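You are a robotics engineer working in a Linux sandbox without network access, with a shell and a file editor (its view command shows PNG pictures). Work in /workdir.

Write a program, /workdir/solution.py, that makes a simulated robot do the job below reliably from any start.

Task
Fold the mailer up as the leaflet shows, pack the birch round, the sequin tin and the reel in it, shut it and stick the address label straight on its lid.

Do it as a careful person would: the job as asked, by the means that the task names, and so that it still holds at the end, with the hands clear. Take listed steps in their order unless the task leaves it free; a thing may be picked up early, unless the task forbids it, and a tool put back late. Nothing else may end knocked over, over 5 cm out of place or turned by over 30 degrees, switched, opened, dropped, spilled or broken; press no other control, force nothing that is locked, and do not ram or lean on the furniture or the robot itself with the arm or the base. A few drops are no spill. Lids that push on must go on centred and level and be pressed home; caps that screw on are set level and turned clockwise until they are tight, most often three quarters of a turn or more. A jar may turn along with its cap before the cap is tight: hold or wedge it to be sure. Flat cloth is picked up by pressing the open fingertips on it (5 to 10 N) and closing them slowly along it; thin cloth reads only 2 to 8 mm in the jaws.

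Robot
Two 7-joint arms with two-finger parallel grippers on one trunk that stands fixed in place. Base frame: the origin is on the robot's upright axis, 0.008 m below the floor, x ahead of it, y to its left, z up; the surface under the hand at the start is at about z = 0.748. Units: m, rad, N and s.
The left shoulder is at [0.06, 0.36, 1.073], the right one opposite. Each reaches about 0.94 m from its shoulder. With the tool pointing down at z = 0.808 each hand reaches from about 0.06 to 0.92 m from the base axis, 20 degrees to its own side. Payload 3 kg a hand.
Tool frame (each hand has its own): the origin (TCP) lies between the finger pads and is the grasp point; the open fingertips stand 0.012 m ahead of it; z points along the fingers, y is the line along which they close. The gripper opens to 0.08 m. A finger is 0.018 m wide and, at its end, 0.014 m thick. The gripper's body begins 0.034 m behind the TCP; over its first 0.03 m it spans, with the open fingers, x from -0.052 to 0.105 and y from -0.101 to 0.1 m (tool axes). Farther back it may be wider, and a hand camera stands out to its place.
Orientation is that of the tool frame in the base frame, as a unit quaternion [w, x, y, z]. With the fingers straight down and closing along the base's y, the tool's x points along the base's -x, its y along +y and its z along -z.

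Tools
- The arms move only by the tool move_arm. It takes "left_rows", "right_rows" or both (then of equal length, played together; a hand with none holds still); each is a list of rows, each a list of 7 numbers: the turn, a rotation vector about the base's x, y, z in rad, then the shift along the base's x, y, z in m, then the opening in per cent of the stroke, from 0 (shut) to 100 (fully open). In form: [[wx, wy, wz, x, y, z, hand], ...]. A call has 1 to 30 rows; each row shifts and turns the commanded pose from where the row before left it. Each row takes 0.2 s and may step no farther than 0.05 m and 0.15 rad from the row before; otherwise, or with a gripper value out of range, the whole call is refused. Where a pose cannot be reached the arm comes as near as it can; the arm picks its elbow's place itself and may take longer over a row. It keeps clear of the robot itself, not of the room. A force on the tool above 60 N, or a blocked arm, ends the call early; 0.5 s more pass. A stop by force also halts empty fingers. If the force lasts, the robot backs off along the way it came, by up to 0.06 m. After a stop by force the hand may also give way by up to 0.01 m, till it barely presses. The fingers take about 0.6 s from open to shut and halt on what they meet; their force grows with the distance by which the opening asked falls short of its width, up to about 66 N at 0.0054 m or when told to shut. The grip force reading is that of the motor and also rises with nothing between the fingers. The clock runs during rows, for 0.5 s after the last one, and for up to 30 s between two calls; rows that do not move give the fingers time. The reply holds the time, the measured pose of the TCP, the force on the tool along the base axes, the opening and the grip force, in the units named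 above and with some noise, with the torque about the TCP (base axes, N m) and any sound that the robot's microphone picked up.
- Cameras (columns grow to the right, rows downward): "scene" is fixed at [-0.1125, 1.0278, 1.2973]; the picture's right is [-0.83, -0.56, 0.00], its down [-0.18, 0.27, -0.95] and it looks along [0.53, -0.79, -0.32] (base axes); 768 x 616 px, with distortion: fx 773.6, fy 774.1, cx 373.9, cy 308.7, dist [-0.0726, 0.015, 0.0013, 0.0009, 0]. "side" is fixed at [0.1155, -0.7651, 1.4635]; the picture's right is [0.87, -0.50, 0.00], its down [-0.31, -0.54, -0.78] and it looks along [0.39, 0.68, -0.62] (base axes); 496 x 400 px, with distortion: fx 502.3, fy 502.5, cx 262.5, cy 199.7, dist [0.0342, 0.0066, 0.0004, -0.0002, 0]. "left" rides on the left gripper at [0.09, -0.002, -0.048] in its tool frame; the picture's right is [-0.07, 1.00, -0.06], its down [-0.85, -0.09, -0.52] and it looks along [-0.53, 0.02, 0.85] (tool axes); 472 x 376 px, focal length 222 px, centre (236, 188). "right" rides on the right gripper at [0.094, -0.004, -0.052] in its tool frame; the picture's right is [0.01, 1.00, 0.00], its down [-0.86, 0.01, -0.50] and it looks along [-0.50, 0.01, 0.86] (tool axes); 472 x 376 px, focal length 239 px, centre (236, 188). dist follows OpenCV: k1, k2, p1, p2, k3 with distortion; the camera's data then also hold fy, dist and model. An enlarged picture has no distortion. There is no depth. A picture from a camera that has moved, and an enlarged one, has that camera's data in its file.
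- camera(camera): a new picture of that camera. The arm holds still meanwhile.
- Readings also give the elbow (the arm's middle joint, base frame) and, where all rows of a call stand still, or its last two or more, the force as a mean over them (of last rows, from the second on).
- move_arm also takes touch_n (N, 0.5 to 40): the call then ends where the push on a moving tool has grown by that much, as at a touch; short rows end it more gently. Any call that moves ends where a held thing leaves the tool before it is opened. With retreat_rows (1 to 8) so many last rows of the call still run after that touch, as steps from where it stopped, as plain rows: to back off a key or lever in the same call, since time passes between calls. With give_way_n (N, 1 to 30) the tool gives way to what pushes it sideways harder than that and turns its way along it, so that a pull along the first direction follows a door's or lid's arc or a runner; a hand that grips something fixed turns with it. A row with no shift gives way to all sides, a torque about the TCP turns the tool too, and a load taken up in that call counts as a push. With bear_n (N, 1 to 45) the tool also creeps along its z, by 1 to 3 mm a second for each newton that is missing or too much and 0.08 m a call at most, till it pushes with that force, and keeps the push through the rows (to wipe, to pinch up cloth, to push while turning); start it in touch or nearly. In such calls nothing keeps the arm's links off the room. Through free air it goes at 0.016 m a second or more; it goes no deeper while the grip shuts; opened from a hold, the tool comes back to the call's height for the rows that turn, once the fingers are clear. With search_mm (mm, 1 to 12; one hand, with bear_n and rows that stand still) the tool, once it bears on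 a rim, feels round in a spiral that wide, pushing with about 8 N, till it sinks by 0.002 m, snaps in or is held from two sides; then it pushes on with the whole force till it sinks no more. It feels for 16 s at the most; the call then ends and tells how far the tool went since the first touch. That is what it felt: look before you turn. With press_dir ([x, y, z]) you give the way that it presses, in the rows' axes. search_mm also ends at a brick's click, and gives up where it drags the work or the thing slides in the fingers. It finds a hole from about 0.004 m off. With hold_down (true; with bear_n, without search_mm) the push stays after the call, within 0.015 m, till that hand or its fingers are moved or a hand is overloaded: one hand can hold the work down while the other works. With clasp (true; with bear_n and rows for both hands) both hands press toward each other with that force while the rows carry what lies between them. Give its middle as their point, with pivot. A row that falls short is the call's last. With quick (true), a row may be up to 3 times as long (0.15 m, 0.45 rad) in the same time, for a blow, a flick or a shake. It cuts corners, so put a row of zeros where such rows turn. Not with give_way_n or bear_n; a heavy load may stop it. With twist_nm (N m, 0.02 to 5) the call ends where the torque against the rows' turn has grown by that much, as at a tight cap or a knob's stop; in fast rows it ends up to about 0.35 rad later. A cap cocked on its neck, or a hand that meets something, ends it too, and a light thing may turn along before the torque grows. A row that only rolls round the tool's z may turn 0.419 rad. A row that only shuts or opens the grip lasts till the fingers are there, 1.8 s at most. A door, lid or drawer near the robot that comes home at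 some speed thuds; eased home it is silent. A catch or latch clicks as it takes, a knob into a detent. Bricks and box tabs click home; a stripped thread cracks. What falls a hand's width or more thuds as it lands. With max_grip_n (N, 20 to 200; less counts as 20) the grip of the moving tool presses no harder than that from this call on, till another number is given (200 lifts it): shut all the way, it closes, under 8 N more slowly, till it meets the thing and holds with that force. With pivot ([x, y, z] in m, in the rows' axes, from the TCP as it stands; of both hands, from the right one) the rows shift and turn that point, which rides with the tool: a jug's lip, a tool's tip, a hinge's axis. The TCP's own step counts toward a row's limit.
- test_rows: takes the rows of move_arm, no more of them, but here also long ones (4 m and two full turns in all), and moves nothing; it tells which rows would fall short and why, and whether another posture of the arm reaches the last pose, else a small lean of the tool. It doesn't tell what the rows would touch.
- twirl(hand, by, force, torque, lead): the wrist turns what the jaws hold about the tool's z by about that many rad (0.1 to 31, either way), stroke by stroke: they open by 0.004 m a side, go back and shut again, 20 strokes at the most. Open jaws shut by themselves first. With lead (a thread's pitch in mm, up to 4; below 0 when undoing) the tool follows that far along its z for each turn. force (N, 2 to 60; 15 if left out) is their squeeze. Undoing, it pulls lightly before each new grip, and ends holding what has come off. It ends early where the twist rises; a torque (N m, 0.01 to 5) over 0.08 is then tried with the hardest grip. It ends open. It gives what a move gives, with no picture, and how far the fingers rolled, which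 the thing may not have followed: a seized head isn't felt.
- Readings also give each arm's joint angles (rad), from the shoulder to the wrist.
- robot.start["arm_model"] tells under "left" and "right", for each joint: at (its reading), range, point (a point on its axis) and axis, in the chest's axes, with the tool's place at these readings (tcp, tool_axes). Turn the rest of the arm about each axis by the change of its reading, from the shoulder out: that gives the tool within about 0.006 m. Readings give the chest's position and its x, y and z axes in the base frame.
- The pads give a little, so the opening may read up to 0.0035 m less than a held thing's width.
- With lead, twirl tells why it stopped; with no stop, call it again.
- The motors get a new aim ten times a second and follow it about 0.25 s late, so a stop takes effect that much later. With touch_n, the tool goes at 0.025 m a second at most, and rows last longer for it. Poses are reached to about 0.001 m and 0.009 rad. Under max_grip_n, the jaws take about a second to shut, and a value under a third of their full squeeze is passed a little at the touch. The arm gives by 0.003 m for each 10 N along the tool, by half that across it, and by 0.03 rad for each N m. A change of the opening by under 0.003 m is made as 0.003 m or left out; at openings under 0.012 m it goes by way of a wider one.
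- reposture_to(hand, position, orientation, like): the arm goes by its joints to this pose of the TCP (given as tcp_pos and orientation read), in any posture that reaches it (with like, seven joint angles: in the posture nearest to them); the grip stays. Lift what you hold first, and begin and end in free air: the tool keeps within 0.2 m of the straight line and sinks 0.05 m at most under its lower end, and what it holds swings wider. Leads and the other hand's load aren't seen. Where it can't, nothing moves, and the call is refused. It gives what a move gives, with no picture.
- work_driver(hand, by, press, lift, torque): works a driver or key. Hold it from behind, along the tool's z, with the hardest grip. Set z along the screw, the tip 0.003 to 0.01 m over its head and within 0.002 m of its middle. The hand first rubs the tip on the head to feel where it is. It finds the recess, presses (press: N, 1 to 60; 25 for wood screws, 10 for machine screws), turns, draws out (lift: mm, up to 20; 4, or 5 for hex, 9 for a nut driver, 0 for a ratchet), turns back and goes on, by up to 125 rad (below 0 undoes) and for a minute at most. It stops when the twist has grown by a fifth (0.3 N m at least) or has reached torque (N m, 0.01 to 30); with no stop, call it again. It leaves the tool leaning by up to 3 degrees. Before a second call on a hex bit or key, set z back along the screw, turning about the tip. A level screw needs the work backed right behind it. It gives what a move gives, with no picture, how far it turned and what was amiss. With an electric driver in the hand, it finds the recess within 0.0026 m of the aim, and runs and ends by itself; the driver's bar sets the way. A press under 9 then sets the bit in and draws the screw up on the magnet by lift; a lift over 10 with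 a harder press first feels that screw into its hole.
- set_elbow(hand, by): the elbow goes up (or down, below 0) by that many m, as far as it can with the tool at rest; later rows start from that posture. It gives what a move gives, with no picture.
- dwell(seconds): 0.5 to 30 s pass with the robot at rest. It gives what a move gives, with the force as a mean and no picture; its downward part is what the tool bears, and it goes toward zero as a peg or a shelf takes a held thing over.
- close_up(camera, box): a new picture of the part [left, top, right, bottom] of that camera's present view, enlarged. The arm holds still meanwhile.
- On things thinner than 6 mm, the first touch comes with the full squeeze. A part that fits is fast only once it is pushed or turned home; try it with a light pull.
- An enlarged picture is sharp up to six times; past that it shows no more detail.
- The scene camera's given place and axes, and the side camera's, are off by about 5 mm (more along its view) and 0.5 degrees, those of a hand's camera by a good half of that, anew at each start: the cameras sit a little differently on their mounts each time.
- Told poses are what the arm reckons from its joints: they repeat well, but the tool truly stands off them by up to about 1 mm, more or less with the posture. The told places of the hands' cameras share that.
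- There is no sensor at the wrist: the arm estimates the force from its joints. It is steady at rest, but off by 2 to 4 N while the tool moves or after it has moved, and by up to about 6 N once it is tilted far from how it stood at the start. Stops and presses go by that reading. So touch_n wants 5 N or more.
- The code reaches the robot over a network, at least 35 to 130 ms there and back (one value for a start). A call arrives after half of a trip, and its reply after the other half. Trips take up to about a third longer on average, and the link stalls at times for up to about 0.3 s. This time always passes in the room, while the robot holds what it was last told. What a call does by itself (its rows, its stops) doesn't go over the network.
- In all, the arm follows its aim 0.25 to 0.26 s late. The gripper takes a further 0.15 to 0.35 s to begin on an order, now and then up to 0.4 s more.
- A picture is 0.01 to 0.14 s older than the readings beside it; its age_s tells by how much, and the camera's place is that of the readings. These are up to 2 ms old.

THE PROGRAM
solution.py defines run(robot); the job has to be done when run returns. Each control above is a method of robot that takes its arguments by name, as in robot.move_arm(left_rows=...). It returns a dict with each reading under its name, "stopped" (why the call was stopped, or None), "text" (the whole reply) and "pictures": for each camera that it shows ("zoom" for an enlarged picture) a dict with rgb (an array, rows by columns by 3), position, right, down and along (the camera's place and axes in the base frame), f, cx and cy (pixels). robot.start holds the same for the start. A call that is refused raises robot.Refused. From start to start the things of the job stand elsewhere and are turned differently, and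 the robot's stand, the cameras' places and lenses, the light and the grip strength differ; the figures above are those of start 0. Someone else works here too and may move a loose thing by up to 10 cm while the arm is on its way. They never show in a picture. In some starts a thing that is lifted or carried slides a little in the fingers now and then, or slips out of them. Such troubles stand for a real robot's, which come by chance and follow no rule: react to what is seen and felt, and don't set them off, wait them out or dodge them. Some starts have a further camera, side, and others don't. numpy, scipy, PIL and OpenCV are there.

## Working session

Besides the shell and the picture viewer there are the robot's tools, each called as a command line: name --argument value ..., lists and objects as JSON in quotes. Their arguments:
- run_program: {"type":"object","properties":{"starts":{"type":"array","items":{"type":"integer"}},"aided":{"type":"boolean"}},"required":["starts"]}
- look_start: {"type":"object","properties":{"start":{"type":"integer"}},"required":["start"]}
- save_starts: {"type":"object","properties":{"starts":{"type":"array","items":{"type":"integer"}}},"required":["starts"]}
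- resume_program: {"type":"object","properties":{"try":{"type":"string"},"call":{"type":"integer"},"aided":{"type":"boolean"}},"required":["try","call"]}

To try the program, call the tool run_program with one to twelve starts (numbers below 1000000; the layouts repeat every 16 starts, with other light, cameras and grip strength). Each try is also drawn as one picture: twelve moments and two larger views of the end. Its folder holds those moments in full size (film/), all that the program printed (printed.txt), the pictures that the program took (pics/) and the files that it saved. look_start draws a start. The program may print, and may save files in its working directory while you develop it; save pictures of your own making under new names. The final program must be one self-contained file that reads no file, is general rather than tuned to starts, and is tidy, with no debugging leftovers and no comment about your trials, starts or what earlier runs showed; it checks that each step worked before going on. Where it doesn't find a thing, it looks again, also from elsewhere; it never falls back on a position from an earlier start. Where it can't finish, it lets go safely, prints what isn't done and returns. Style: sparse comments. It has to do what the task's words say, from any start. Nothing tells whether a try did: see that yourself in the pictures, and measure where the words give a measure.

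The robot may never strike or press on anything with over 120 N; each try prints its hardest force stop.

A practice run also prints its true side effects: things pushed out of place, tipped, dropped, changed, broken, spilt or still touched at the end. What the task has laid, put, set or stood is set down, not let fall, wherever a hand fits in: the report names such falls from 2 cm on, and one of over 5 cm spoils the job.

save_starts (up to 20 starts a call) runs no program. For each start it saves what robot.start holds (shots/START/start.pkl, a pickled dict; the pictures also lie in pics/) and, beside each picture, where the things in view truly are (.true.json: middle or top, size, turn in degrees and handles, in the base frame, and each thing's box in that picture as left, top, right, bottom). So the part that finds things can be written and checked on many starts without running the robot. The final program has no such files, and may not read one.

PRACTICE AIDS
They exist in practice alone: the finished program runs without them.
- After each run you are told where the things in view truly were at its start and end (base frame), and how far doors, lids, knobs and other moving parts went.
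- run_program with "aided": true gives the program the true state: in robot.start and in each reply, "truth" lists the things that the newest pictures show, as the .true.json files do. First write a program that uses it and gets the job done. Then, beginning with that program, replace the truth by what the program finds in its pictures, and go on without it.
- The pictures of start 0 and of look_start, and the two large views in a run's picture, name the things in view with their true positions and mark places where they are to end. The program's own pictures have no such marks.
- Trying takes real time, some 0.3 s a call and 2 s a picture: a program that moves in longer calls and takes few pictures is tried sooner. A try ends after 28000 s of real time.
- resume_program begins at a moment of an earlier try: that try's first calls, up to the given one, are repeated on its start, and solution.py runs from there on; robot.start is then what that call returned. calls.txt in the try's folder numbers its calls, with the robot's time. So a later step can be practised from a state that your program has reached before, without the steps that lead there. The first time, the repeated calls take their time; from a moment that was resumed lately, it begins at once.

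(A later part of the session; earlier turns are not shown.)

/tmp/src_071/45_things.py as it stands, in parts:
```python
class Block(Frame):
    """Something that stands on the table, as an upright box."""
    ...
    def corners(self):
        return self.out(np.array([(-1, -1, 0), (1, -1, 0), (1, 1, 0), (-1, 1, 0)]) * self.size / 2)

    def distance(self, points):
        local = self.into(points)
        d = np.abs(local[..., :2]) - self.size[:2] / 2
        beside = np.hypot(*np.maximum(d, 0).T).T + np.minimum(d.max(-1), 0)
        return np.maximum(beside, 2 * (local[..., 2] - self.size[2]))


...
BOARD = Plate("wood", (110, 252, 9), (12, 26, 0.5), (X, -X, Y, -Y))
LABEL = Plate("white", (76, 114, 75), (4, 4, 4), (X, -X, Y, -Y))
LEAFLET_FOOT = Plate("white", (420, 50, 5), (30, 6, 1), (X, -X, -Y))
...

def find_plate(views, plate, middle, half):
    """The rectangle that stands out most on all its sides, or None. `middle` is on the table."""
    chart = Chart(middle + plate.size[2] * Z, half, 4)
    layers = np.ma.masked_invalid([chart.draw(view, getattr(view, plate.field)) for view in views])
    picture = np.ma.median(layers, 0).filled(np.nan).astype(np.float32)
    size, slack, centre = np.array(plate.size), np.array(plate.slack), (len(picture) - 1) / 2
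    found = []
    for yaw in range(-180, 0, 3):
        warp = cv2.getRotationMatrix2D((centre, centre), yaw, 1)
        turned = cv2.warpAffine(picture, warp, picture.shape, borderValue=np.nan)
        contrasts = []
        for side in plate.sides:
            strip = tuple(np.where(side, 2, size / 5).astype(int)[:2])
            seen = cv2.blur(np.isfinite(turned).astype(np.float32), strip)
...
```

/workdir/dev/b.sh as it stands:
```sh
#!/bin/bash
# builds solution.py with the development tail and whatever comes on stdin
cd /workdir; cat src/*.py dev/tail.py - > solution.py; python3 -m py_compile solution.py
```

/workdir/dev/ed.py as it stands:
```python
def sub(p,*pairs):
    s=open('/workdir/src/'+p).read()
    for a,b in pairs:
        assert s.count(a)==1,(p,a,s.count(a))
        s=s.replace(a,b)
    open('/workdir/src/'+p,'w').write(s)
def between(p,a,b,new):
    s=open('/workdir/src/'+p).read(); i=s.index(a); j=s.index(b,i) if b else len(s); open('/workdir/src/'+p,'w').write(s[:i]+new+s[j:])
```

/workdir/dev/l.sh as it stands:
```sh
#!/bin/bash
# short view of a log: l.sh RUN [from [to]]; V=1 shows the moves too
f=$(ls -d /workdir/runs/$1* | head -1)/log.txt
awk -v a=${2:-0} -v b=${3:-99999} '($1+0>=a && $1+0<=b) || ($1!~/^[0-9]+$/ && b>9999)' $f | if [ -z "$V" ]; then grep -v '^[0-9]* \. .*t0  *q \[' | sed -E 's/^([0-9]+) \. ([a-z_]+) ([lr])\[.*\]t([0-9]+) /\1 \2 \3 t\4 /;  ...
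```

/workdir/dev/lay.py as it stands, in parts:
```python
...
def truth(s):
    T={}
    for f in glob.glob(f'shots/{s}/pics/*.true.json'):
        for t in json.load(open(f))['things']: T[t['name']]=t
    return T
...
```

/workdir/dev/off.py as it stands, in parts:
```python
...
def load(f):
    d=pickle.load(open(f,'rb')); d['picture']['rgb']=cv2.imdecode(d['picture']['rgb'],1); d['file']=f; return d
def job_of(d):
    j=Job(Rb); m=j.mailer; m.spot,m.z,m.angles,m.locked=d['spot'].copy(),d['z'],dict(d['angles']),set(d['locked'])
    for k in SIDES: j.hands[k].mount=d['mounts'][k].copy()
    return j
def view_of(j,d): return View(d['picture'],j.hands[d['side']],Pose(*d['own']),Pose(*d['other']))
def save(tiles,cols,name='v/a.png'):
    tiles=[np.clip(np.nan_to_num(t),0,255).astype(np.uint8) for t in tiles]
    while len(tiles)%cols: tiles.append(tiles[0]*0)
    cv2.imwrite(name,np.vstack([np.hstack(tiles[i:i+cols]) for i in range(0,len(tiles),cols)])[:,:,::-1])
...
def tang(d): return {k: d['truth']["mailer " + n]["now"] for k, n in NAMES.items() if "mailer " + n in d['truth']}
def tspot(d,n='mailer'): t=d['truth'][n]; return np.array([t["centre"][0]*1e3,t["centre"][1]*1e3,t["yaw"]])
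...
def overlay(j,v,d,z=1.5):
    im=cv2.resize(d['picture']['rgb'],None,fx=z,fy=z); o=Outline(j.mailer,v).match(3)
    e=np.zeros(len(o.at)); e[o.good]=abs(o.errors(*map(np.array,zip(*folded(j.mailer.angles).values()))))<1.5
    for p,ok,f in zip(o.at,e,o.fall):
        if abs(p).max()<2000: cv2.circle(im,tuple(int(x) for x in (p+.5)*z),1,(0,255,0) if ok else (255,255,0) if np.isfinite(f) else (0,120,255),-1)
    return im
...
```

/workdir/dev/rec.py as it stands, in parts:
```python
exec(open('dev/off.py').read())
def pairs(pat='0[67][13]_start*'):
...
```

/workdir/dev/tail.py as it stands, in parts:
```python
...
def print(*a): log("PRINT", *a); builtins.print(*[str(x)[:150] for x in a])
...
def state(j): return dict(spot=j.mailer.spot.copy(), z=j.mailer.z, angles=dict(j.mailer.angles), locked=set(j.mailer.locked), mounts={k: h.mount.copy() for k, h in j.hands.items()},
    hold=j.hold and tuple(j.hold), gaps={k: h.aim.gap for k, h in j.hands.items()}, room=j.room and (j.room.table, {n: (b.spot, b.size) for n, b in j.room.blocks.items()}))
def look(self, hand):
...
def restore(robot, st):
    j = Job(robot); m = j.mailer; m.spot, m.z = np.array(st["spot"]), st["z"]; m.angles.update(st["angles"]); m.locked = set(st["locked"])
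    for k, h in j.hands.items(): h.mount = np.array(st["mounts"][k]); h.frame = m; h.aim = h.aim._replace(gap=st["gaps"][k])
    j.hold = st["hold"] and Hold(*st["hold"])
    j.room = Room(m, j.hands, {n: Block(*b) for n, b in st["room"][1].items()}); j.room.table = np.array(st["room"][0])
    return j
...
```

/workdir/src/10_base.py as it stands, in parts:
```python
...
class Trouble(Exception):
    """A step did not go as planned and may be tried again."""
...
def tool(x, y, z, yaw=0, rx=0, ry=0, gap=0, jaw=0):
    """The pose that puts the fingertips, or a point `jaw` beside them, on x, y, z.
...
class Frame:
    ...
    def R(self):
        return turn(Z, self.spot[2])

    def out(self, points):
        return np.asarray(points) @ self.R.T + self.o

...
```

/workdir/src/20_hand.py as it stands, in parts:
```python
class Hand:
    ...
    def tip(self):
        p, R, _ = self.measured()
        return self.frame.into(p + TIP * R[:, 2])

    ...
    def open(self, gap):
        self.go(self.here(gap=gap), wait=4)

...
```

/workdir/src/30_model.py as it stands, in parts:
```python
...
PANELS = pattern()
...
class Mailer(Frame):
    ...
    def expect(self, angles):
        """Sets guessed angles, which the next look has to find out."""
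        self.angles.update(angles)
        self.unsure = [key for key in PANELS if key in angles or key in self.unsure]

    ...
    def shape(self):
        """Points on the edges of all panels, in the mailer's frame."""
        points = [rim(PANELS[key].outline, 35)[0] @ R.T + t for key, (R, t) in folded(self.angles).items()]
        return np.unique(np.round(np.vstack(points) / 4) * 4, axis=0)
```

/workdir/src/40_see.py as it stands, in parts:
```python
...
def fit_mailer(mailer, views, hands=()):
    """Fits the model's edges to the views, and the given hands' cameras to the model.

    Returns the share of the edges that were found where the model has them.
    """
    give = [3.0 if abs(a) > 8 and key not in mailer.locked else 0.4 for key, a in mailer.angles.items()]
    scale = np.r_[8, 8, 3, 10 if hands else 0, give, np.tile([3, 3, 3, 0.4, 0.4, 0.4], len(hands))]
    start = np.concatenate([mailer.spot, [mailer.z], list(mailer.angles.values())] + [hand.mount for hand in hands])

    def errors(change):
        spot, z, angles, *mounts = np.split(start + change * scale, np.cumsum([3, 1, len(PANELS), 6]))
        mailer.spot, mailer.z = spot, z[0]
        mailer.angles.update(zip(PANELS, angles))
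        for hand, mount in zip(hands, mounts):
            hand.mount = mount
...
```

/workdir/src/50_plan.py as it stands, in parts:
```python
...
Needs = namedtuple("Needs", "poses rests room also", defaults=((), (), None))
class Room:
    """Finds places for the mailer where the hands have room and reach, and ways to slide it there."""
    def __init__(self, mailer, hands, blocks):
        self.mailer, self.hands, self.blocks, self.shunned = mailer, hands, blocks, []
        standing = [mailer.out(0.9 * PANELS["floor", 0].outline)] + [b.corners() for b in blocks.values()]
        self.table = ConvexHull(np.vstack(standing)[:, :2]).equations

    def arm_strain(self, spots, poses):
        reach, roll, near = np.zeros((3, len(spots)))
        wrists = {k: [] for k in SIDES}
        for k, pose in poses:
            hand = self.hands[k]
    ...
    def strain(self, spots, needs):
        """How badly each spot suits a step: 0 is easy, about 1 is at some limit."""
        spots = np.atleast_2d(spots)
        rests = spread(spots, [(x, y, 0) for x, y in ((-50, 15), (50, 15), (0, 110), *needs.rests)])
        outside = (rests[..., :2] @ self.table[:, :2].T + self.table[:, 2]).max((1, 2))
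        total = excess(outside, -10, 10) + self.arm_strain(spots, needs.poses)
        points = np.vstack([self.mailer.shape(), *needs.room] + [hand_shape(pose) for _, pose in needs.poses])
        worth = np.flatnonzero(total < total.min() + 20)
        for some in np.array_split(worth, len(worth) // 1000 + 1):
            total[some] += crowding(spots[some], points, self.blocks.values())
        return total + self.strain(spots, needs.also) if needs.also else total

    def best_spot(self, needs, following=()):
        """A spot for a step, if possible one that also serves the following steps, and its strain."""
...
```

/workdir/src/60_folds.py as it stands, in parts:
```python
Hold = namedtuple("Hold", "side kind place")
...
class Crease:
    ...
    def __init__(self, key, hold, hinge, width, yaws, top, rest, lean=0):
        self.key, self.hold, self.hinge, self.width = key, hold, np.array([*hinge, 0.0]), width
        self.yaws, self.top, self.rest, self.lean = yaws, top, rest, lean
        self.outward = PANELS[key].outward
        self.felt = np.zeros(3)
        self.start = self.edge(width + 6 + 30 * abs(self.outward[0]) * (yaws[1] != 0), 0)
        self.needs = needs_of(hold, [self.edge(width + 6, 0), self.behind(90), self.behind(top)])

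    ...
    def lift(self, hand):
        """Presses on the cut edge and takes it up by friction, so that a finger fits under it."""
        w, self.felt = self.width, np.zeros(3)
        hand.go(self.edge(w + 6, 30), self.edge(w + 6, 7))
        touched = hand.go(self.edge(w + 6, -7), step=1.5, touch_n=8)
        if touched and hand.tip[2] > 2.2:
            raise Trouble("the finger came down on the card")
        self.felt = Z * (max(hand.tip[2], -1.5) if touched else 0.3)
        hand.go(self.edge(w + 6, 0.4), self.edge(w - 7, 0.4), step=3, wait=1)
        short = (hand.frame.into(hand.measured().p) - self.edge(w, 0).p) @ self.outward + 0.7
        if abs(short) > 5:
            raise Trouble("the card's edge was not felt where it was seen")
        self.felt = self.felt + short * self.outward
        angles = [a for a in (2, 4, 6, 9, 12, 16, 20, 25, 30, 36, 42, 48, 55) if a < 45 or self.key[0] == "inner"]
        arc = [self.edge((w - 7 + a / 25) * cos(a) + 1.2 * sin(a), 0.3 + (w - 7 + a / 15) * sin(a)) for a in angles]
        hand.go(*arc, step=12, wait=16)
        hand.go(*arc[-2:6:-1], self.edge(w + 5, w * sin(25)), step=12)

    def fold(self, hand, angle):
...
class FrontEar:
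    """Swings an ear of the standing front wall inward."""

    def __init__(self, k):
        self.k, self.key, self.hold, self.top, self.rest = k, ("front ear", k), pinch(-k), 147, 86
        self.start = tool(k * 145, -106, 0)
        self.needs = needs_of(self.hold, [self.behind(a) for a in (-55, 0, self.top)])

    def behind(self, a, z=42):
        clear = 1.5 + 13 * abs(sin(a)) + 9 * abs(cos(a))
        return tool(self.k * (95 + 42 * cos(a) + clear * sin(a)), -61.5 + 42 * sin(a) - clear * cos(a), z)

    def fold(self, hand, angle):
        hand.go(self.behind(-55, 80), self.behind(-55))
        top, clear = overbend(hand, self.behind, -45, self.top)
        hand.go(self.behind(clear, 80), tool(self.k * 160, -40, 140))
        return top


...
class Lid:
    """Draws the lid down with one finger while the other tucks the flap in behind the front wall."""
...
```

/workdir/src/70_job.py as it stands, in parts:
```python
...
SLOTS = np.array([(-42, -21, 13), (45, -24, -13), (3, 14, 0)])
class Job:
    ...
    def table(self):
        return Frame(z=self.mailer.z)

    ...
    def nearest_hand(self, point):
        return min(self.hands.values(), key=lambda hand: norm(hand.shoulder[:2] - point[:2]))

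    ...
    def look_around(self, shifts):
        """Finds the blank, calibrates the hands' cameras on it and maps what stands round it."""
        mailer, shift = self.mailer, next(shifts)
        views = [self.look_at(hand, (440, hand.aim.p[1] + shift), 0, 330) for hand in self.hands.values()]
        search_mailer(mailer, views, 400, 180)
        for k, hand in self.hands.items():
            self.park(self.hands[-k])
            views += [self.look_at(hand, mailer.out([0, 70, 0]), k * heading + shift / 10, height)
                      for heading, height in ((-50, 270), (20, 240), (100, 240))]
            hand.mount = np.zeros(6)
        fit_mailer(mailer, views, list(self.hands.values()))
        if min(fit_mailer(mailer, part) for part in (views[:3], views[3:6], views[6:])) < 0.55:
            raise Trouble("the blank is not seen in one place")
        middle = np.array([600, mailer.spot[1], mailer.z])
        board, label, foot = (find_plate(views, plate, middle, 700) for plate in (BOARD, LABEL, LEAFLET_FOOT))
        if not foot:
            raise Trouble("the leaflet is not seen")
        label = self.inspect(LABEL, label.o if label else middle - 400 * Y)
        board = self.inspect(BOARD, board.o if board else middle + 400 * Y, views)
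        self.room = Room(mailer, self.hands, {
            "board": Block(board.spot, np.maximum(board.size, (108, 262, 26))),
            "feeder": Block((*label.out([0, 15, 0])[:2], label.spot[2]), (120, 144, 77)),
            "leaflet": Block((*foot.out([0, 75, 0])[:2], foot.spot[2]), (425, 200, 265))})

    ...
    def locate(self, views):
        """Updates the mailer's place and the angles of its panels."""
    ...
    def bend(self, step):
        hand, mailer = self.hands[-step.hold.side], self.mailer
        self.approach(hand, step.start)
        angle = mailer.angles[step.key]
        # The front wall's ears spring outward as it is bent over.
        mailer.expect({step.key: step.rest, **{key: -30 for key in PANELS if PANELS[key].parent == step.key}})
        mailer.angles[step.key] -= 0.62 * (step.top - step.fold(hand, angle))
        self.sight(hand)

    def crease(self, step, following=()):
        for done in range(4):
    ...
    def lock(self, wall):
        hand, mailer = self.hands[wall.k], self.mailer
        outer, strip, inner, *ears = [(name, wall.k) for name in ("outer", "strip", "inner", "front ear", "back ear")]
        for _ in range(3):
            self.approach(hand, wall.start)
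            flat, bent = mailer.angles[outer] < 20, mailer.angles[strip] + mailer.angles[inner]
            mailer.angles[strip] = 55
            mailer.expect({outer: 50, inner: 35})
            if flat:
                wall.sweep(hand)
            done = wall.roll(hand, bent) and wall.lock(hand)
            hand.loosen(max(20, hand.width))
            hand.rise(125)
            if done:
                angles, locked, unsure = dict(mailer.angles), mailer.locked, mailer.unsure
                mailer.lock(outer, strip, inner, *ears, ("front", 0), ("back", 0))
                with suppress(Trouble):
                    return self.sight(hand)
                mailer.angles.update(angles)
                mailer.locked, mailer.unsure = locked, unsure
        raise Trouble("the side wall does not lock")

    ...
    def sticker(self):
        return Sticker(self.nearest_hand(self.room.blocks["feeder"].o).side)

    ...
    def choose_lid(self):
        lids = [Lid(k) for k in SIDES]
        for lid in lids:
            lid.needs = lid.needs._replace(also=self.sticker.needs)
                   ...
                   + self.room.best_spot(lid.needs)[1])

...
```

```bash
cd /workdir; V=1 dev/l.sh 079_start110 | grep -E "\. (sweep|roll)|squeeze" | sed -E 's/M\[[^]]*\]t0//' | grep = | cut -c1-120; python3 - <<'E'
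exec(open('dev/ed.py').read())
sub('40_see.py',("""    give = [3.0 if abs(a) > 8 and key not in mailer.locked else 0.4 for key, a in mailer.angles.items()]
""","""    give = [0.4 if abs(a) <= 8 or key in mailer.locked else 8 if key in mailer.unsure else 3
            for key, a in mailer.angles.items()]
"""))
sub('70_job.py',("""            mailer.angles[strip] = 55
            mailer.expect({outer: 50, inner: 35})""","""            mailer.expect({outer: 50, strip: 60, inner: 35})"""))
exec(open('dev/off.py').read())
T=[]
for f,k in (('076_start110/v240',-1),('076_start99/v242',1),('076_start109/v280',1)):
    d=load(f'runs/{f}.pkl'); j=job_of(d); j.hold=Hold(*d['hold']); m=j.mailer
    m.expect({('outer',k):50,('inner',k):35,('strip',k):60}); v=view_of(j,d)
    try: j.locate([v])
    except Trouble as t: print(t)
    print(round(fit_mailer(m,[v]),2), m.spot-tspot(d), [(round(m.angles[n,k]),tang(d)[n,k]) for n in ('outer','strip','inner')]); T.append(overlay(j,v,d,1))
save(T,3)
E
```

```text
22 . sweep l[-106.2 -11.9 100.3] F[0 1 1] w0.0  LOW=52 LWT=10 LIW=82
24 . sweep l[-218.5 -11.4 94.4] F[0 1 3] w0.0  LOW=26 LWT=1 LIW=47
26 . roll l[-99.3 -11.4 76.6] F[-1 1 3] w31.6  LFE=90 LBE=90 LLW=129 LOW=90 LWT=6 LIW=64
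27 . squeeze l[-88.7 -11. 37.7] F[8 0 9] w20.4  LWT=21 LIW=137
28 . squeeze l[-93.5 -11. 34.2] F[3 1 4] w11.9  LWT=45 LIW=128
53 . sweep r[106. -12.4 100.3] F[4 2 2] w0.0  ROW=58 RWT=9 RIW=75
55 . sweep r[217.7 -12.5 94.6] F[-1 -1 1] w0.0  ROW=30 RWT=1 RIW=43
57 . roll r[99.7 -11.4 75.9] F[6 0 4] w31.6  RFE=90 RBE=90 ROW=90 RWT=10 RIW=60
58 . squeeze r[91.1 -12.3 33.9] F[-3 -2 5] w19.0  RWT=30 RIW=133
59 . squeeze r[93.6 -11.8 33.1] F[-3 -1 2] w12.6  RWT=44 RIW=128
0.63 [ 4.6  0.  -0.2] [(76, 55.7), (60, 70.0), (35, 27.1)]
0.85 [ 0.3 -0.5 -0.3] [(66, 67.0), (61, 67.6), (42, 31.5)]
0.85 [ 2.3  1.7 -0.3] [(48, 49.4), (63, 68.0), (48, 40.3)]
```

```bash
cd /workdir; dev/l.sh 076_start102 32 75 | grep -v "^ " | cut -c1-160 | grep -v Trace; dev/l.sh 076_start102 385 999 | grep -v "^ " | cut -c1-160; python3 - <<'E'
exec(open('dev/off.py').read())
fs=sorted(glob.glob('runs/076_start102/v*.pkl'))[:8]; D=[load(f) for f in fs]
print({n:(t['centre'],t.get('yaw')) for n,t in json.load(open('runs/076_start102/truth.json')).items() if not n.startswith('mailer ')})
save([cv2.resize(d['picture']['rgb'],None,fx=.7,fy=.7) for d in D],4)
E
```

```text
35 plate (110, 252, 9) None None
35 PRINT finding the things: the board or the label is not seen
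58 fit 0.94 err [0.4 -0.9 -0.3] 
58 fit 0.93 err [0.4 -1.4 -0.3] 
58 fit 0.95 err [0.3 -1.1 -0.2] 
58 fit 0.97 err [0.4 -0.4 -0.3] 
58 plate (110, 252, 9) [785.3 247.7 -6.3] [110.1 248. 8.9]
58 plate (76, 114, 75) [0.1 -0.8 -0.6] [77. 114.5 75.4]
58 plate (420, 50, 5) [940.4 -245.4 -103.2] [426. 50.3 4.8]
62 plate (76, 114, 75) [0.1 -0.5 -0.4] [76. 114.1 75.8]
67 plate (110, 252, 9) [786. 248.1 -186.4] [110.3 247.7 8.6]
67 == folding the front wall cpu 11
70 fit 0.80 err [0.1 -0.6 -0.3] 
75 fit 0.78 err [0.9 -1.1 -0.3] 
396 Traceback (most recent call last):
396 end cpu 69
{'mailer': ([0.619, -0.198, 0.747], -50.0), 'birch round': ([0.786, 0.267, 0.763], -108.0), 'sequin tin': ([0.804, 0.346, 0.763], 124.0), 'reel': ([0.776, 0.152, 0.763], -89.0), 'address label': ([0.594, -0.47, 0.821], -65.0), 'label feeder': ([0.618, -0.459, 0.783], -65.0), 'leaflet': ([1.012, -0.264, 0.878], -103.0), 'goods board': ([0.786, 0.25, 0.75], 174.0), 'red t-shirt': ([0.556, -0.86, 0.768], None)}
```

View /workdir/v/a.png

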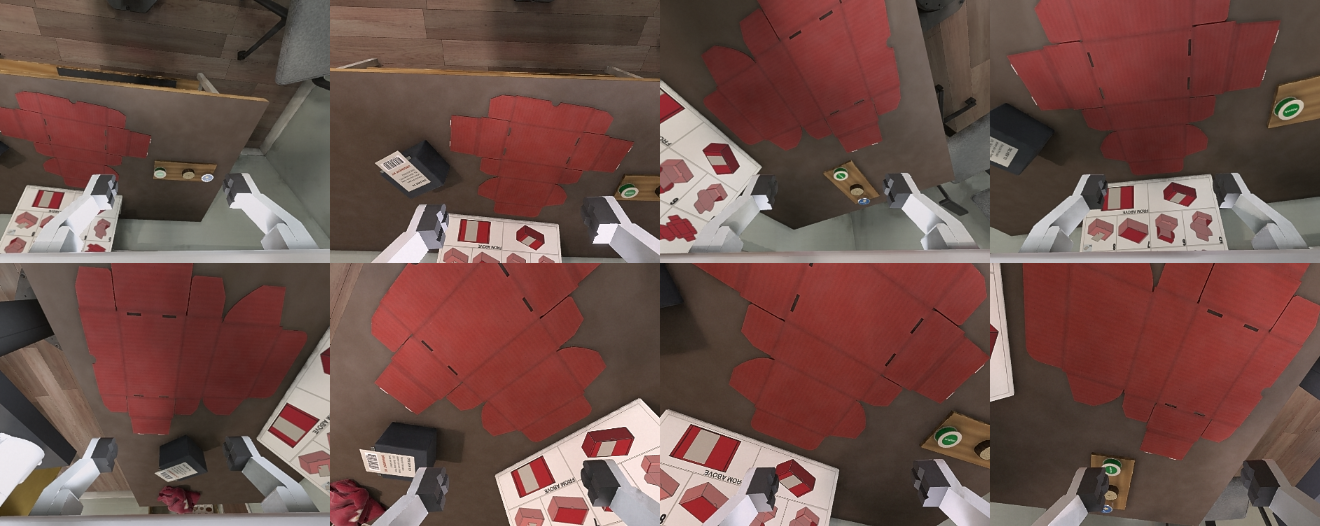

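```bash
cd /workdir; python3 - <<'E'
exec(open('dev/ed.py').read())
sub('45_things.py',("def find_plate(views, plate, middle, half):","def find_plate(views, plate, middle, half, skip=None):"),
("""    size, slack, centre =""","""    if skip:
        picture[skip.distance(chart.points * [1, 1, 0]) <= 0] = np.nan
    size, slack, centre ="""))
sub('70_job.py',("""        board, label, foot = (find_plate(views, plate, middle, 700) for plate in (BOARD, LABEL, LEAFLET_FOOT))
        if not foot:
            raise Trouble("the leaflet is not seen")
""","""        foot = find_plate(views, LEAFLET_FOOT, middle, 700)
        if not foot:
            raise Trouble("the leaflet is not seen")
        behind = Block((*foot.out(400 * Y)[:2], foot.spot[2]), (460, 840, 0))
        board, label = (find_plate(views, plate, middle, 700, behind) for plate in (BOARD, LABEL))
"""))
E
dev/l.sh 076_start102 380 396 | grep -v "^ " | cut -c1-160; grep -v '^[0-9]* \. ' runs/076_start102/log.txt | grep -A14 "== packing" | cut -c1-150; cat dev/t2.py
```

```text
384 rise l L=-47
384 spot [620. -199.5 -49.6] 9.73 stay
384 spot [620. -199.5 -49.6] 9.73 stay
384 PRINT packing the birch round: there is no room for the hands
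396 Traceback (most recent call last):
396 end cpu 69
377 == packing the birch round cpu 58
377   spot [650. -60. -50.] 4.97 
377   spot [ 610. -230.  -50.] 4.23 
377   spot [ 620. -200.  -50.] 9.77 
377   way 21 0.00
377   way 21 1.00
384   spot [ 620.  -199.5  -49.6] 9.73 stay
384   spot [ 620.  -199.5  -49.6] 9.73 stay
384 PRINT packing the birch round: there is no room for the hands
396 Traceback (most recent call last):
  File "solution.py", line 1781, in run
    try: main(Spy(robot))
         ~~~~^^^^^^^^^^^^
  File "solution.py", line 1704, in run
    stages[0][1]()
# dry run of the planner on saved surveys
exec(open('dev/off.py').read())
def world(r):
    D=[load(f) for f in sorted(glob.glob(r+'/v*.pkl'))[:8]]; j=job_of(D[3]); m=j.mailer
    V=[view_of(j,d) for d in D]; fit_mailer(m,V,list(j.hands.values()))
    board,label,foot=(find_plate(V,pl,np.array([600,m.spot[1],m.z]),700) for pl in (BOARD,LABEL,LEAFLET_FOOT))
    j.room=Room(m,j.hands,{"board": Block(board.spot, (*board.size[:2], 26)),"feeder": Block((*label.out([0, 15, 0])[:2], label.spot[2]), (120, 144, 77)),"leaflet": Block((*foot.out([0, 75, 0])[:2], foot.spot[2]), (425, 200, 265))})
    return j
for r in sorted(glob.glob(sys.argv[1])):
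    j=world(r); m=j.mailer; R=j.room; t=time.time()
    f=min(front_creases(),key=lambda s:R.strain(m.spot,s.needs)[0]); o=f"{r} front {f.hinge[0]} holder {f.hold.side} {R.strain(m.spot,f.needs)[0]:.1f}"; m.angles['front',0]=90
    def go(name,needs,fol=()):
        global o
        g,st=R.best_spot(needs,fol); o+=f" | {name} {st:.1f}"
        if norm(g-m.spot)>1:
            o+=f" {g.astype(int)} w"+"/".join(f"{R.way(g,needs_of(pinch(k),[]))[1]:.1f}" for k in SIDES); m.spot=g
    steps=min(map(other_creases,SIDES),key=lambda s:R.best_spot(s[0].needs)[1])
    for i,s in enumerate(steps): go(s.key[0][:2]+str(s.key[1]),s.needs,[x.needs for x in steps[i+1:i+4]]); m.angles[s.key]=s.rest
    w=min(map(SideWall,SIDES),key=lambda w:R.best_spot(j.first_side_needs(w))[1]); go(f'side{w.k}',j.first_side_needs(w))
    m.angles.update({(n,w.k):90 for n in('outer','strip','inner')}); m.angles['back',0]=90; m.angles['lid',0]=-47
    w=SideWall(-w.k); go('side2',needs_of(pinch(-w.k,12),w.poses,w.rests)); m.angles.update({(n,w.k):90 for n in('outer','strip','inner')})
    l=min(map(Lid,SIDES),key=lambda l:R.best_spot(l.needs)[1]); go(f'lid{l.k}',l.needs)
    print(o,round(time.time()-t),flush=True)
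```

```bash
cd /workdir; cat > dev/t6.py <<'E'
# strain of the late stages on every layout
exec(open('dev/off.py').read())
def rooms():
    out={}
    for f in sorted(glob.glob('runs/*/states.pkl')):
        s=int(f.split('start')[1].split('/')[0]); S=pickle.load(open(f,'rb'))
        st=[v for v in S.values() if v.get('room')]
        if st and 0 in S: out[s%16]=(f,st[0])
    return dict(sorted(out.items()))
def job_from(st):
    j=Job(Rb); m=j.mailer; m.spot,m.z=np.array(st['spot']),st['z']
    j.room=Room(m,j.hands,{n:Block(*b) for n,b in st['room'][1].items()}); return j
if __name__=='__main__':
  for L,(f,st) in rooms().items():
    if len(sys.argv)>1 and str(L) not in sys.argv[1:]: continue
    j=job_from(st); m=j.mailer; R=j.room
    m.angles.update(dict.fromkeys(PANELS,90)); m.angles['floor',0]=0; m.angles['lid',0]=-47; m.spot=np.r_[m.spot[:2],-90]
    o=f"{L:2d} b{R.blocks['board'].spot[:2].astype(int)} f{R.blocks['feeder'].spot[:2].astype(int)} l{R.blocks['leaflet'].spot[:2].astype(int)}"
    hand=j.nearest_hand(R.blocks['board'].o)
    pack=Needs([(hand.side, tool(x, y, 8, ry=lean, gap=70)) for x, y, lean in SLOTS],PANELS["floor", 0].outline[:, :2], [(hand.side * 200, y, 0) for y in (-60, 50, 160)])
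    for n,nd in (('lidL',Lid(-1).needs),('lidR',Lid(1).needs),('lab',j.sticker.needs),('pack',pack),('all',pack._replace(also=j.choose_lid().needs))):
        g,s=R.best_spot(nd); o+=f" {n} {s:.1f}"
    print(o,g.astype(int),flush=True)
E
python3 dev/t6.py; ls -d runs/*/v0[01]*.pkl | cut -d/ -f2 | sort -u | tr '\n' ' ' | cut -c1-900
```

```text
 0 b[531 287] f[ 513 -472] l[ 987 -107] lidL 0.0 lidR 0.0 lab 0.1 pack 0.0 all 0.5 [550 -50 -60]
 1 b[588 282] f[ 458 -404] l[1000 -156] lidL 0.0 lidR 0.1 lab 0.0 pack 0.0 all 0.3 [490   0 -95]
 2 b[575 283] f[ 467 -458] l[934 -62] lidL 0.0 lidR 0.0 lab 0.0 pack 0.0 all 0.0 [480 -20 -95]
 3 b[508 391] f[ 530 -365] l[937 -20] lidL 0.0 lidR 0.0 lab 0.0 pack 0.0 all 0.0 [470   0 -90]
 4 b[596 324] f[ 475 -364] l[978  11] lidL 0.2 lidR 0.2 lab 0.0 pack 0.0 all 0.0 [480 -10 -90]
 5 b[560 478] f[ 658 -215] l[935 312] lidL 0.0 lidR 0.8 lab 0.0 pack 0.0 all 0.0 [550 140 -85]
 6 b[786 248] f[ 607 -464] l[1013 -262] lidL 5.0 lidR 0.3 lab 0.0 pack 0.1 all 9.7 [ 620 -200  -50]
 7 b[588 187] f[ 427 -550] l[ 883 -412] lidL 0.1 lidR 0.0 lab 0.0 pack 0.0 all 0.3 [ 530 -120  -95]
 9 b[566 320] f[ 610 -395] l[959 124] lidL 0.0 lidR 0.1 lab 0.0 pack 0.0 all 0.3 [550  30 -75]
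10 b[518 296] f[ 496 -395] l[ 906 -113] lidL 0.0 lidR 0.0 lab 0.0 pack 0.0 all 0.1 [470 -10 -90]
11 b[541 369] f[ 657 -342] l[1044   33] lidL 0.0 lidR 0.4 lab 0.0 pack 0.0 all 0.0 [530  50 -80]
12 b[468 513] f[ 532 -223] l[963 152] lidL 0.2 lidR 0.0 lab 0.0 pack 0.0 all 0.1 [ 520  -10 -100]
13 b[432 292] f[ 494 -454] l[920 -69] lidL 0.0 lidR 0.0 lab 0.0 pack 0.0 all 0.1 [ 460  -10 -100]
14 b[536 355] f[ 525 -428] l[ 970 -131] lidL 0.1 lidR 0.0 lab 0.0 pack 0.0 all 0.0 [470   0 -90]
15 b[709 456] f[ 643 -321] l[1077  155] lidL 0.5 lidR 0.3 lab 0.0 pack 0.0 all 0.6 [610  60 -55]
054_start7 055_start0 055_start12 055_start15 055_start2 055_start5 055_start6 056_start10 057_start10 058_start10 059_start1 059_start5 059_start7 060_start10 061_start10 062_start10 063_start100 063_start101 063_start102 063_start103 063_start96 063_start97 063_start98 063_start99 064_start101 071_start101 071_start102 071_start103 071_start105 071_start107 071_start108 071_start109 071_start110 071_start111 071_start99 073_start108 074_start102 075_start102 076_start101 076_start102 076_start107 076_start108 076_start109 076_start110 076_start111 076_start99 079_start110 
```

```bash
cd /workdir; python3 - <<'E'
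exec(open('dev/ed.py').read())
sub('50_plan.py',("""        standing = [mailer.out(0.9 * PANELS["floor", 0].outline)] + [b.corners() for b in blocks.values()]
        self.table = ConvexHull(np.vstack(standing)[:, :2]).equations
""","""        standing = [mailer.out(0.9 * PANELS["floor", 0].outline)] + [b.corners() for b in blocks.values()]
        self.table = ConvexHull(np.vstack(standing)[:, :2])

    def touched(self, point):
        \"\"\"The table is only trusted where something stands on it or a finger has felt it.\"\"\"
        self.table = ConvexHull(np.vstack([self.table.points, point[:2]]))
"""),
("""        outside = (rests[..., :2] @ self.table[:, :2].T + self.table[:, 2]).max((1, 2))""",
"""        outside = (rests[..., :2] @ self.table.equations[:, :2].T + self.table.equations[:, 2]).max((1, 2))"""))
sub('60_folds.py',("""        self.felt = np.zeros(3)
        self.start""","""        self.felt, self.touches = np.zeros(3), []
        self.start"""),
("""        self.felt = Z * (max(hand.tip[2], -1.5) if touched else 0.3)
""","""        if touched:
            self.touches.append(hand.frame.out(hand.tip))
        self.felt = Z * (max(hand.tip[2], -1.5) if touched else 0.3)
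"""),
("""    \"\"\"Swings an ear of the standing front wall inward.\"\"\"

""","""    \"\"\"Swings an ear of the standing front wall inward.\"\"\"

    touches = ()

"""))
sub('70_job.py',("""step.fold(hand, angle))
""","""step.fold(hand, angle))
        for point in step.touches:
            self.room.touched(point)
"""))
t=open('dev/tail.py').read()
t=t.replace("room=j.room and (j.room.table,","room=j.room and (j.room.table.points,").replace("; j.room.table = np.array(st[\"room\"][0])","; T = np.array(st[\"room\"][0])\n    if T.shape[1] == 2: j.room.table = ConvexHull(T)")
open('dev/tail.py','w').write(t)
t=open('dev/t6.py').read()
t=t.replace("R=j.room\n","R=j.room; R.touched(m.out([float(os.environ.get('K',70)),-150,0]))\n")
open('dev/t6.py','w').write(t)
E
K=70 python3 dev/t6.py 6 15 9 0; K=-70 python3 dev/t6.py 6 15;  V=1 dev/l.sh 076_start102 75 82 | cut -c1-100 | grep lift
```

```text
 0 b[531 287] f[ 513 -472] l[ 987 -107] lidL 0.0 lidR 0.0 lab 0.1 pack 0.0 all 0.5 [550 -50 -60]
 6 b[786 248] f[ 607 -464] l[1013 -262] lidL 0.9 lidR 0.0 lab 0.0 pack 0.0 all 1.2 [ 560 -180  -50]
 9 b[566 320] f[ 610 -395] l[959 124] lidL 0.0 lidR 0.0 lab 0.0 pack 0.0 all 0.0 [500 -10 -95]
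15 b[709 456] f[ 643 -321] l[1077  155] lidL 0.0 lidR 0.0 lab 0.0 pack 0.0 all 0.0 [500 -10 -95]
 6 b[786 248] f[ 607 -464] l[1013 -262] lidL 0.6 lidR 0.0 lab 0.0 pack 0.0 all 0.8 [ 550 -100  -90]
15 b[709 456] f[ 643 -321] l[1077  155] lidL 0.0 lidR 0.3 lab 0.0 pack 0.2 all 0.0 [520  60 -85]
77 . lift l[-70.4 -149.5 7.1] F[0 0 0] w0.0 M[597 -120 -104]t0
78 . lift l[-69.6 -150.1 1.1] F[0 1 1] w0.0 M[597 -120 -104]t0
79 . lift l[-71.7 -139.7 0.7] F[-5 -10 1] w0.0 M[600 -121 -105]t0
80 . lift l[-72. -121.2 43.9] F[-5 -6 1] w0.0 M[603 -123 -106]t0 FW=38
81 . lift l[-70.7 -144.5 30.2] F[1 1 0] w0.0 M[601 -122 -105]t0 FW=18
```

```bash
cd /workdir; python3 - <<'E'
exec(open('dev/ed.py').read())
sub('50_plan.py',("""        \"\"\"The table is only trusted where something stands on it or a finger has felt it.\"\"\"
        self.table = ConvexHull(np.vstack([self.table.points, point[:2]]))""",
"""        \"\"\"The table is only trusted where something stands on it, and round where a finger has felt it.\"\"\"
        self.table = ConvexHull(np.vstack([self.table.points, point[:2] + [(0, 0), (20, -80), (20, 80)]]))"""))
E
K=70 python3 dev/t6.py 6; K=-70 python3 dev/t6.py 6; dev/b.sh </dev/null
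```

```text
 6 b[786 248] f[ 607 -464] l[1013 -262] lidL 0.6 lidR 0.0 lab 0.0 pack 0.0 all 0.6 [ 550 -130  -90]
 6 b[786 248] f[ 607 -464] l[1013 -262] lidL 0.5 lidR 0.0 lab 0.0 pack 0.0 all 0.8 [ 550 -100  -90]
```

run_program --starts '[101,102,111]' --aided true

```text
start 101: the program ran to its end; ended at 1124 s after 504 calls; force stops 0; side effects: none; picture: runs/080_start101/film.png
truly, at the start (base frame, m): mailer middle [0.522, 0.213, 0.751], turned -161.0 degrees; birch round middle [0.486, 0.455, 0.766], turned 70.0 degrees; mailer inside top [0.523, 0.209, 0.752], turned -161.0 degrees; sequin tin middle [0.566, 0.461, 0.766], turned 172.0 degrees; reel middle [0.631, 0.481, 0.766], turned 67.0 degrees; address label middle [0.646, -0.224, 0.824], turned -59.0 degrees; mailer right back ear middle [0.436, 0.084, 0.751], turned to 0.0 degrees (shut 90.0, open 0.0); mailer right front ear middle [0.375, 0.263, 0.751], turned to -0.0 degrees (shut 90.0, open 0.0); mailer front wall middle [0.491, 0.303, 0.751], turned to 0.0 degrees (shut 90.0, open 0.0); mailer right lid wing middle [0.476, -0.004, 0.751], turned to 0.0 degrees (shut 90.0, open 0.0); goods board middle [0.561, 0.479, 0.753], turned -79.0 degrees; mailer right wall top middle [0.36, 0.158, 0.751], turned to -0.0 degrees (shut 90.0, open 0.0); mailer right outer wall middle [0.396, 0.17, 0.751], turned to -0.0 degrees (shut 90.0, open 0.0); mailer right inner wall middle [0.325, 0.146, 0.751], turned to -0.0 degrees (shut 90.0, open 0.0); mailer back wall middle [0.553, 0.121, 0.751], turned to -0.0 degrees (shut 90.0, open 0.0); mailer lid middle [0.583, 0.032, 0.751], turned to 0.0 degrees (shut 90.0, open 0.0)
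truly, at the end (base frame, m): mailer middle [0.524, 0.112, 0.751], turned -80.0 degrees; birch round middle [0.494, 0.151, 0.761], turned 75.0 degrees; mailer inside top [0.528, 0.112, 0.752], turned -80.0 degrees; reel middle [0.537, 0.111, 0.76], turned 73.0 degrees; address label middle [0.529, 0.091, 0.819], turned -80.0 degrees; goods board middle [0.561, 0.479, 0.753], turned -79.0 degrees; mailer left wall top middle [0.507, 0.205, 0.82], turned to 88.4 degrees (shut 90.0, open 0.0); mailer left front ear middle [0.474, 0.199, 0.784], turned to 89.5 degrees (shut 90.0, open 0.0); mailer left outer wall middle [0.507, 0.209, 0.785], turned to 89.6 degrees (shut 90.0, open 0.0); mailer right wall top middle [0.541, 0.018, 0.82], turned to 87.4 degrees (shut 90.0, open 0.0); mailer right front ear middle [0.508, 0.012, 0.784], turned to 89.5 degrees (shut 90.0, open 0.0); mailer left inner wall middle [0.508, 0.202, 0.786], turned to 91.0 degrees (shut 90.0, open 0.0); mailer left lid wing middle [0.51, 0.196, 0.792], turned to 93.0 degrees (shut 90.0, open 0.0); label feeder middle [0.668, -0.21, 0.787], turned -59.0 degrees; mailer left back ear middle [0.54, 0.211, 0.783], turned to 89.6 degrees (shut 90.0, open 0.0); mailer right outer wall middle [0.542, 0.015, 0.785], turned to 89.6 degrees (shut 90.0, open 0.0)
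truly, parts that move: mailer right back ear turns from 90 (shut) to 0 (open) degrees: 0 at the start, 0 to 144.4 on the way, 89.6 at the end; mailer right front ear turns from 90 (shut) to 0 (open) degrees: -0 at the start, -17.5 to 147.5 on the way, 89.5 at the end; mailer front wall turns from 90 (shut) to 0 (open) degrees: 0 at the start, 0 to 151.1 on the way, 89.3 at the end; mailer right lid wing turns from 90 (shut) to 0 (open) degrees: 0 at the start, 0 to 156.4 on the way, 92.7 at the end; mailer right wall top turns from 90 (shut) to 0 (open) degrees: -0 at the start, -0.1 to 87.8 on the way, 87.4 at the end; mailer right outer wall turns from 90 (shut) to 0 (open) degrees: -0 at the start, -0 to 90.5 on the way, 89.6 at the end; mailer right inner wall turns from 90 (shut) to 0 (open) degrees: -0 at the start, -0 to 134.3 on the way, 92 at the end; mailer back wall turns from 90 (shut) to 0 (open) degrees: -0 at the start, -0 to 92.2 on the way, 91 at the end

start 102: the program ran to its end; ended at 1368 s after 603 calls; force stops 0; side effects: none; picture: runs/080_start102/film.png
truly, at the start (base frame, m): mailer middle [0.595, -0.121, 0.747], turned -104.0 degrees; birch round middle [0.786, 0.267, 0.763], turned -108.0 degrees; mailer inside top [0.599, -0.122, 0.749], turned -104.0 degrees; sequin tin middle [0.804, 0.346, 0.763], turned 124.0 degrees; reel middle [0.776, 0.152, 0.763], turned -89.0 degrees; address label middle [0.594, -0.47, 0.821], turned -65.0 degrees; mailer right back ear middle [0.657, -0.263, 0.747], turned to 0.0 degrees (shut 90.0, open 0.0); mailer right outer wall middle [0.563, -0.25, 0.747], turned to 0.0 degrees (shut 90.0, open 0.0); mailer back wall middle [0.688, -0.145, 0.747], turned to -0.0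 degrees (shut 90.0, open 0.0); mailer right wall top middle [0.553, -0.287, 0.747], turned to 0.0 degrees (shut 90.0, open 0.0); mailer left front ear middle [0.533, 0.021, 0.747], turned to -0.0 degrees (shut 90.0, open 0.0); mailer left inner wall middle [0.646, 0.08, 0.747], turned to 0.0 degrees (shut 90.0, open 0.0); mailer right lid wing middle [0.753, -0.278, 0.747], turned to 0.0 degrees (shut 90.0, open 0.0); mailer right inner wall middle [0.544, -0.323, 0.747], turned to 0.0 degrees (shut 90.0, open 0.0); mailer left wall top middle [0.637, 0.044, 0.747], turned to 0.0 degrees (shut 90.0, open 0.0); mailer lid middle [0.78, -0.168, 0.747], turned to -0.0 degrees (shut 90.0, open 0.0)
truly, at the end (base frame, m): mailer middle [0.509, -0.101, 0.747], turned -114.0 degrees; birch round middle [0.502, -0.06, 0.757], turned -166.0 degrees; mailer inside top [0.513, -0.102, 0.749], turned -114.0 degrees; sequin tin middle [0.464, -0.145, 0.757], turned 105.0 degrees; reel middle [0.524, -0.108, 0.757], turned -108.0 degrees; address label middle [0.594, -0.47, 0.821], turned -65.0 degrees; label feeder middle [0.618, -0.459, 0.783], turned -65.0 degrees; mailer right wall top middle [0.471, -0.188, 0.816], turned to 88.9 degrees (shut 90.0, open 0.0); mailer right lid wing middle [0.471, -0.178, 0.805], turned to 92.4 degrees (shut 90.0, open 0.0); mailer right outer wall middle [0.47, -0.191, 0.782], turned to 89.6 degrees (shut 90.0, open 0.0); mailer right back ear middle [0.501, -0.201, 0.78], turned to 89.6 degrees (shut 90.0, open 0.0); mailer right inner wall middle [0.472, -0.185, 0.782], turned to 90.5 degrees (shut 90.0, open 0.0); mailer left front ear middle [0.515, 0.0, 0.781], turned to 89.5 degrees (shut 90.0, open 0.0); mailer left wall top middle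 [0.547, -0.014, 0.816], turned to 88.2 degrees (shut 90.0, open 0.0); mailer right front ear middle [0.44, -0.174, 0.781], turned to 89.5 degrees (shut 90.0, open 0.0); mailer left lid wing middle [0.54, -0.019, 0.805], turned to 89.6 degrees (shut 90.0, open 0.0)
truly, parts that move: mailer right back ear turns from 90 (shut) to 0 (open) degrees: 0 at the start, 0 to 143.9 on the way, 89.6 at the end; mailer right outer wall turns from 90 (shut) to 0 (open) degrees: 0 at the start, 0 to 90.4 on the way, 89.6 at the end; mailer back wall turns from 90 (shut) to 0 (open) degrees: -0 at the start, -0 to 92.2 on the way, 90.9 at the end; mailer right wall top turns from 90 (shut) to 0 (open) degrees: 0 at the start, -0.1 to 89.9 on the way, 88.9 at the end; mailer left front ear turns from 90 (shut) to 0 (open) degrees: -0 at the start, -50.4 to 145 on the way, 89.5 at the end; mailer left inner wall turns from 90 (shut) to 0 (open) degrees: 0 at the start, 0 to 127.8 on the way, 91.2 at the end; mailer right lid wing turns from 90 (shut) to 0 (open) degrees: 0 at the start, 0 to 156.1 on the way, 92.4 at the end; mailer right inner wall turns from 90 (shut) to 0 (open) degrees: 0 at the start, 0 to 128.1 on the way, 90.5 at the end
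creasing the front ear: it does not stay up
shutting the lid: the lid does not stay shut
shutting the lid: the lid does not stay shut
shutting the lid: the lid does not stay shut
shutting the lid: the lid does not stay shut
Gave up at shutting the lid. Not done: shut the lid, stick the label on.

start 111: the program ran to its end; ended at 1095 s after 468 calls; force stops 0; side effects: none; picture: runs/080_start111/film.png
truly, at the start (base frame, m): mailer middle [0.535, 0.011, 0.737], turned -101.0 degrees; birch round middle [0.753, 0.504, 0.753], turned 36.0 degrees; mailer inside top [0.539, 0.011, 0.738], turned -101.0 degrees; sequin tin middle [0.683, 0.457, 0.753], turned -76.0 degrees; reel middle [0.652, 0.407, 0.752], turned 69.0 degrees; address label middle [0.629, -0.325, 0.81], turned -79.0 degrees; mailer right outer wall middle [0.51, -0.119, 0.737], turned to 0.0 degrees (shut 90.0, open 0.0); mailer right wall top middle [0.503, -0.157, 0.737], turned to 0.0 degrees (shut 90.0, open 0.0); mailer right front ear middle [0.419, -0.091, 0.737], turned to -0.0 degrees (shut 90.0, open 0.0); mailer right back ear middle [0.605, -0.127, 0.737], turned to 0.0 degrees (shut 90.0, open 0.0); mailer right inner wall middle [0.496, -0.193, 0.737], turned to 0.0 degrees (shut 90.0, open 0.0); mailer front wall middle [0.441, 0.029, 0.737], turned to 0.0 degrees (shut 90.0, open 0.0); mailer back wall middle [0.629, -0.007, 0.737], turned to -0.0 degrees (shut 90.0, open 0.0); mailer right lid wing middle [0.701, -0.135, 0.737], turned to 0.0 degrees (shut 90.0, open 0.0); mailer lid middle [0.722, -0.024, 0.737], turned to -0.0 degrees (shut 90.0, open 0.0); mailer left outer wall middle [0.559, 0.142, 0.737], turned to 0.0 degrees (shut 90.0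, open 0.0)
truly, at the end (base frame, m): mailer middle [0.498, 0.014, 0.737], turned -84.0 degrees; birch round middle [0.473, 0.055, 0.747], turned 37.0 degrees; mailer inside top [0.502, 0.015, 0.738], turned -84.0 degrees; sequin tin middle [0.478, -0.033, 0.747], turned -100.0 degrees; reel middle [0.511, 0.012, 0.746], turned 70.0 degrees; address label middle [0.502, -0.007, 0.805], turned -84.0 degrees; mailer left wall top middle [0.489, 0.109, 0.806], turned to 88.1 degrees (shut 90.0, open 0.0); mailer right wall top middle [0.508, -0.08, 0.806], turned to 88.1 degrees (shut 90.0, open 0.0); mailer left front ear middle [0.455, 0.106, 0.77], turned to 89.5 degrees (shut 90.0, open 0.0); mailer left outer wall middle [0.488, 0.112, 0.771], turned to 89.6 degrees (shut 90.0, open 0.0); mailer right front ear middle [0.474, -0.084, 0.77], turned to 89.5 degrees (shut 90.0, open 0.0); label feeder middle [0.655, -0.32, 0.773], turned -79.0 degrees; mailer left inner wall middle [0.489, 0.105, 0.772], turned to 91.3 degrees (shut 90.0, open 0.0); mailer left lid wing middle [0.491, 0.1, 0.778], turned to 92.3 degrees (shut 90.0, open 0.0); mailer right outer wall middle [0.508, -0.084, 0.771], turned to 89.6 degrees (shut 90.0, open 0.0); mailer left back ear middle [0.522, 0.112, 0.769], turned to 89.6 degrees (shut 90.0, open 0.0)
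truly, parts that move: mailer right outer wall turns from 90 (shut) to 0 (open) degrees: 0 at the start, 0 to 90.5 on the way, 89.6 at the end; mailer right wall top turns from 90 (shut) to 0 (open) degrees: 0 at the start, 0 to 88.3 on the way, 88.1 at the end; mailer right front ear turns from 90 (shut) to 0 (open) degrees: -0 at the start, -57.1 to 146.8 on the way, 89.5 at the end; mailer right back ear turns from 90 (shut) to 0 (open) degrees: 0 at the start, 0 to 144.4 on the way, 89.6 at the end; mailer right inner wall turns from 90 (shut) to 0 (open) degrees: 0 at the start, 0 to 133.4 on the way, 91.3 at the end; mailer front wall turns from 90 (shut) to 0 (open) degrees: 0 at the start, 0 to 154.6 on the way, 89.3 at the end; mailer back wall turns from 90 (shut) to 0 (open) degrees: -0 at the start, -0.3 to 92.2 on the way, 91 at the end; mailer right lid wing turns from 90 (shut) to 0 (open) degrees: 0 at the start, 0 to 156.4 on the way, 92.7 at the end
```

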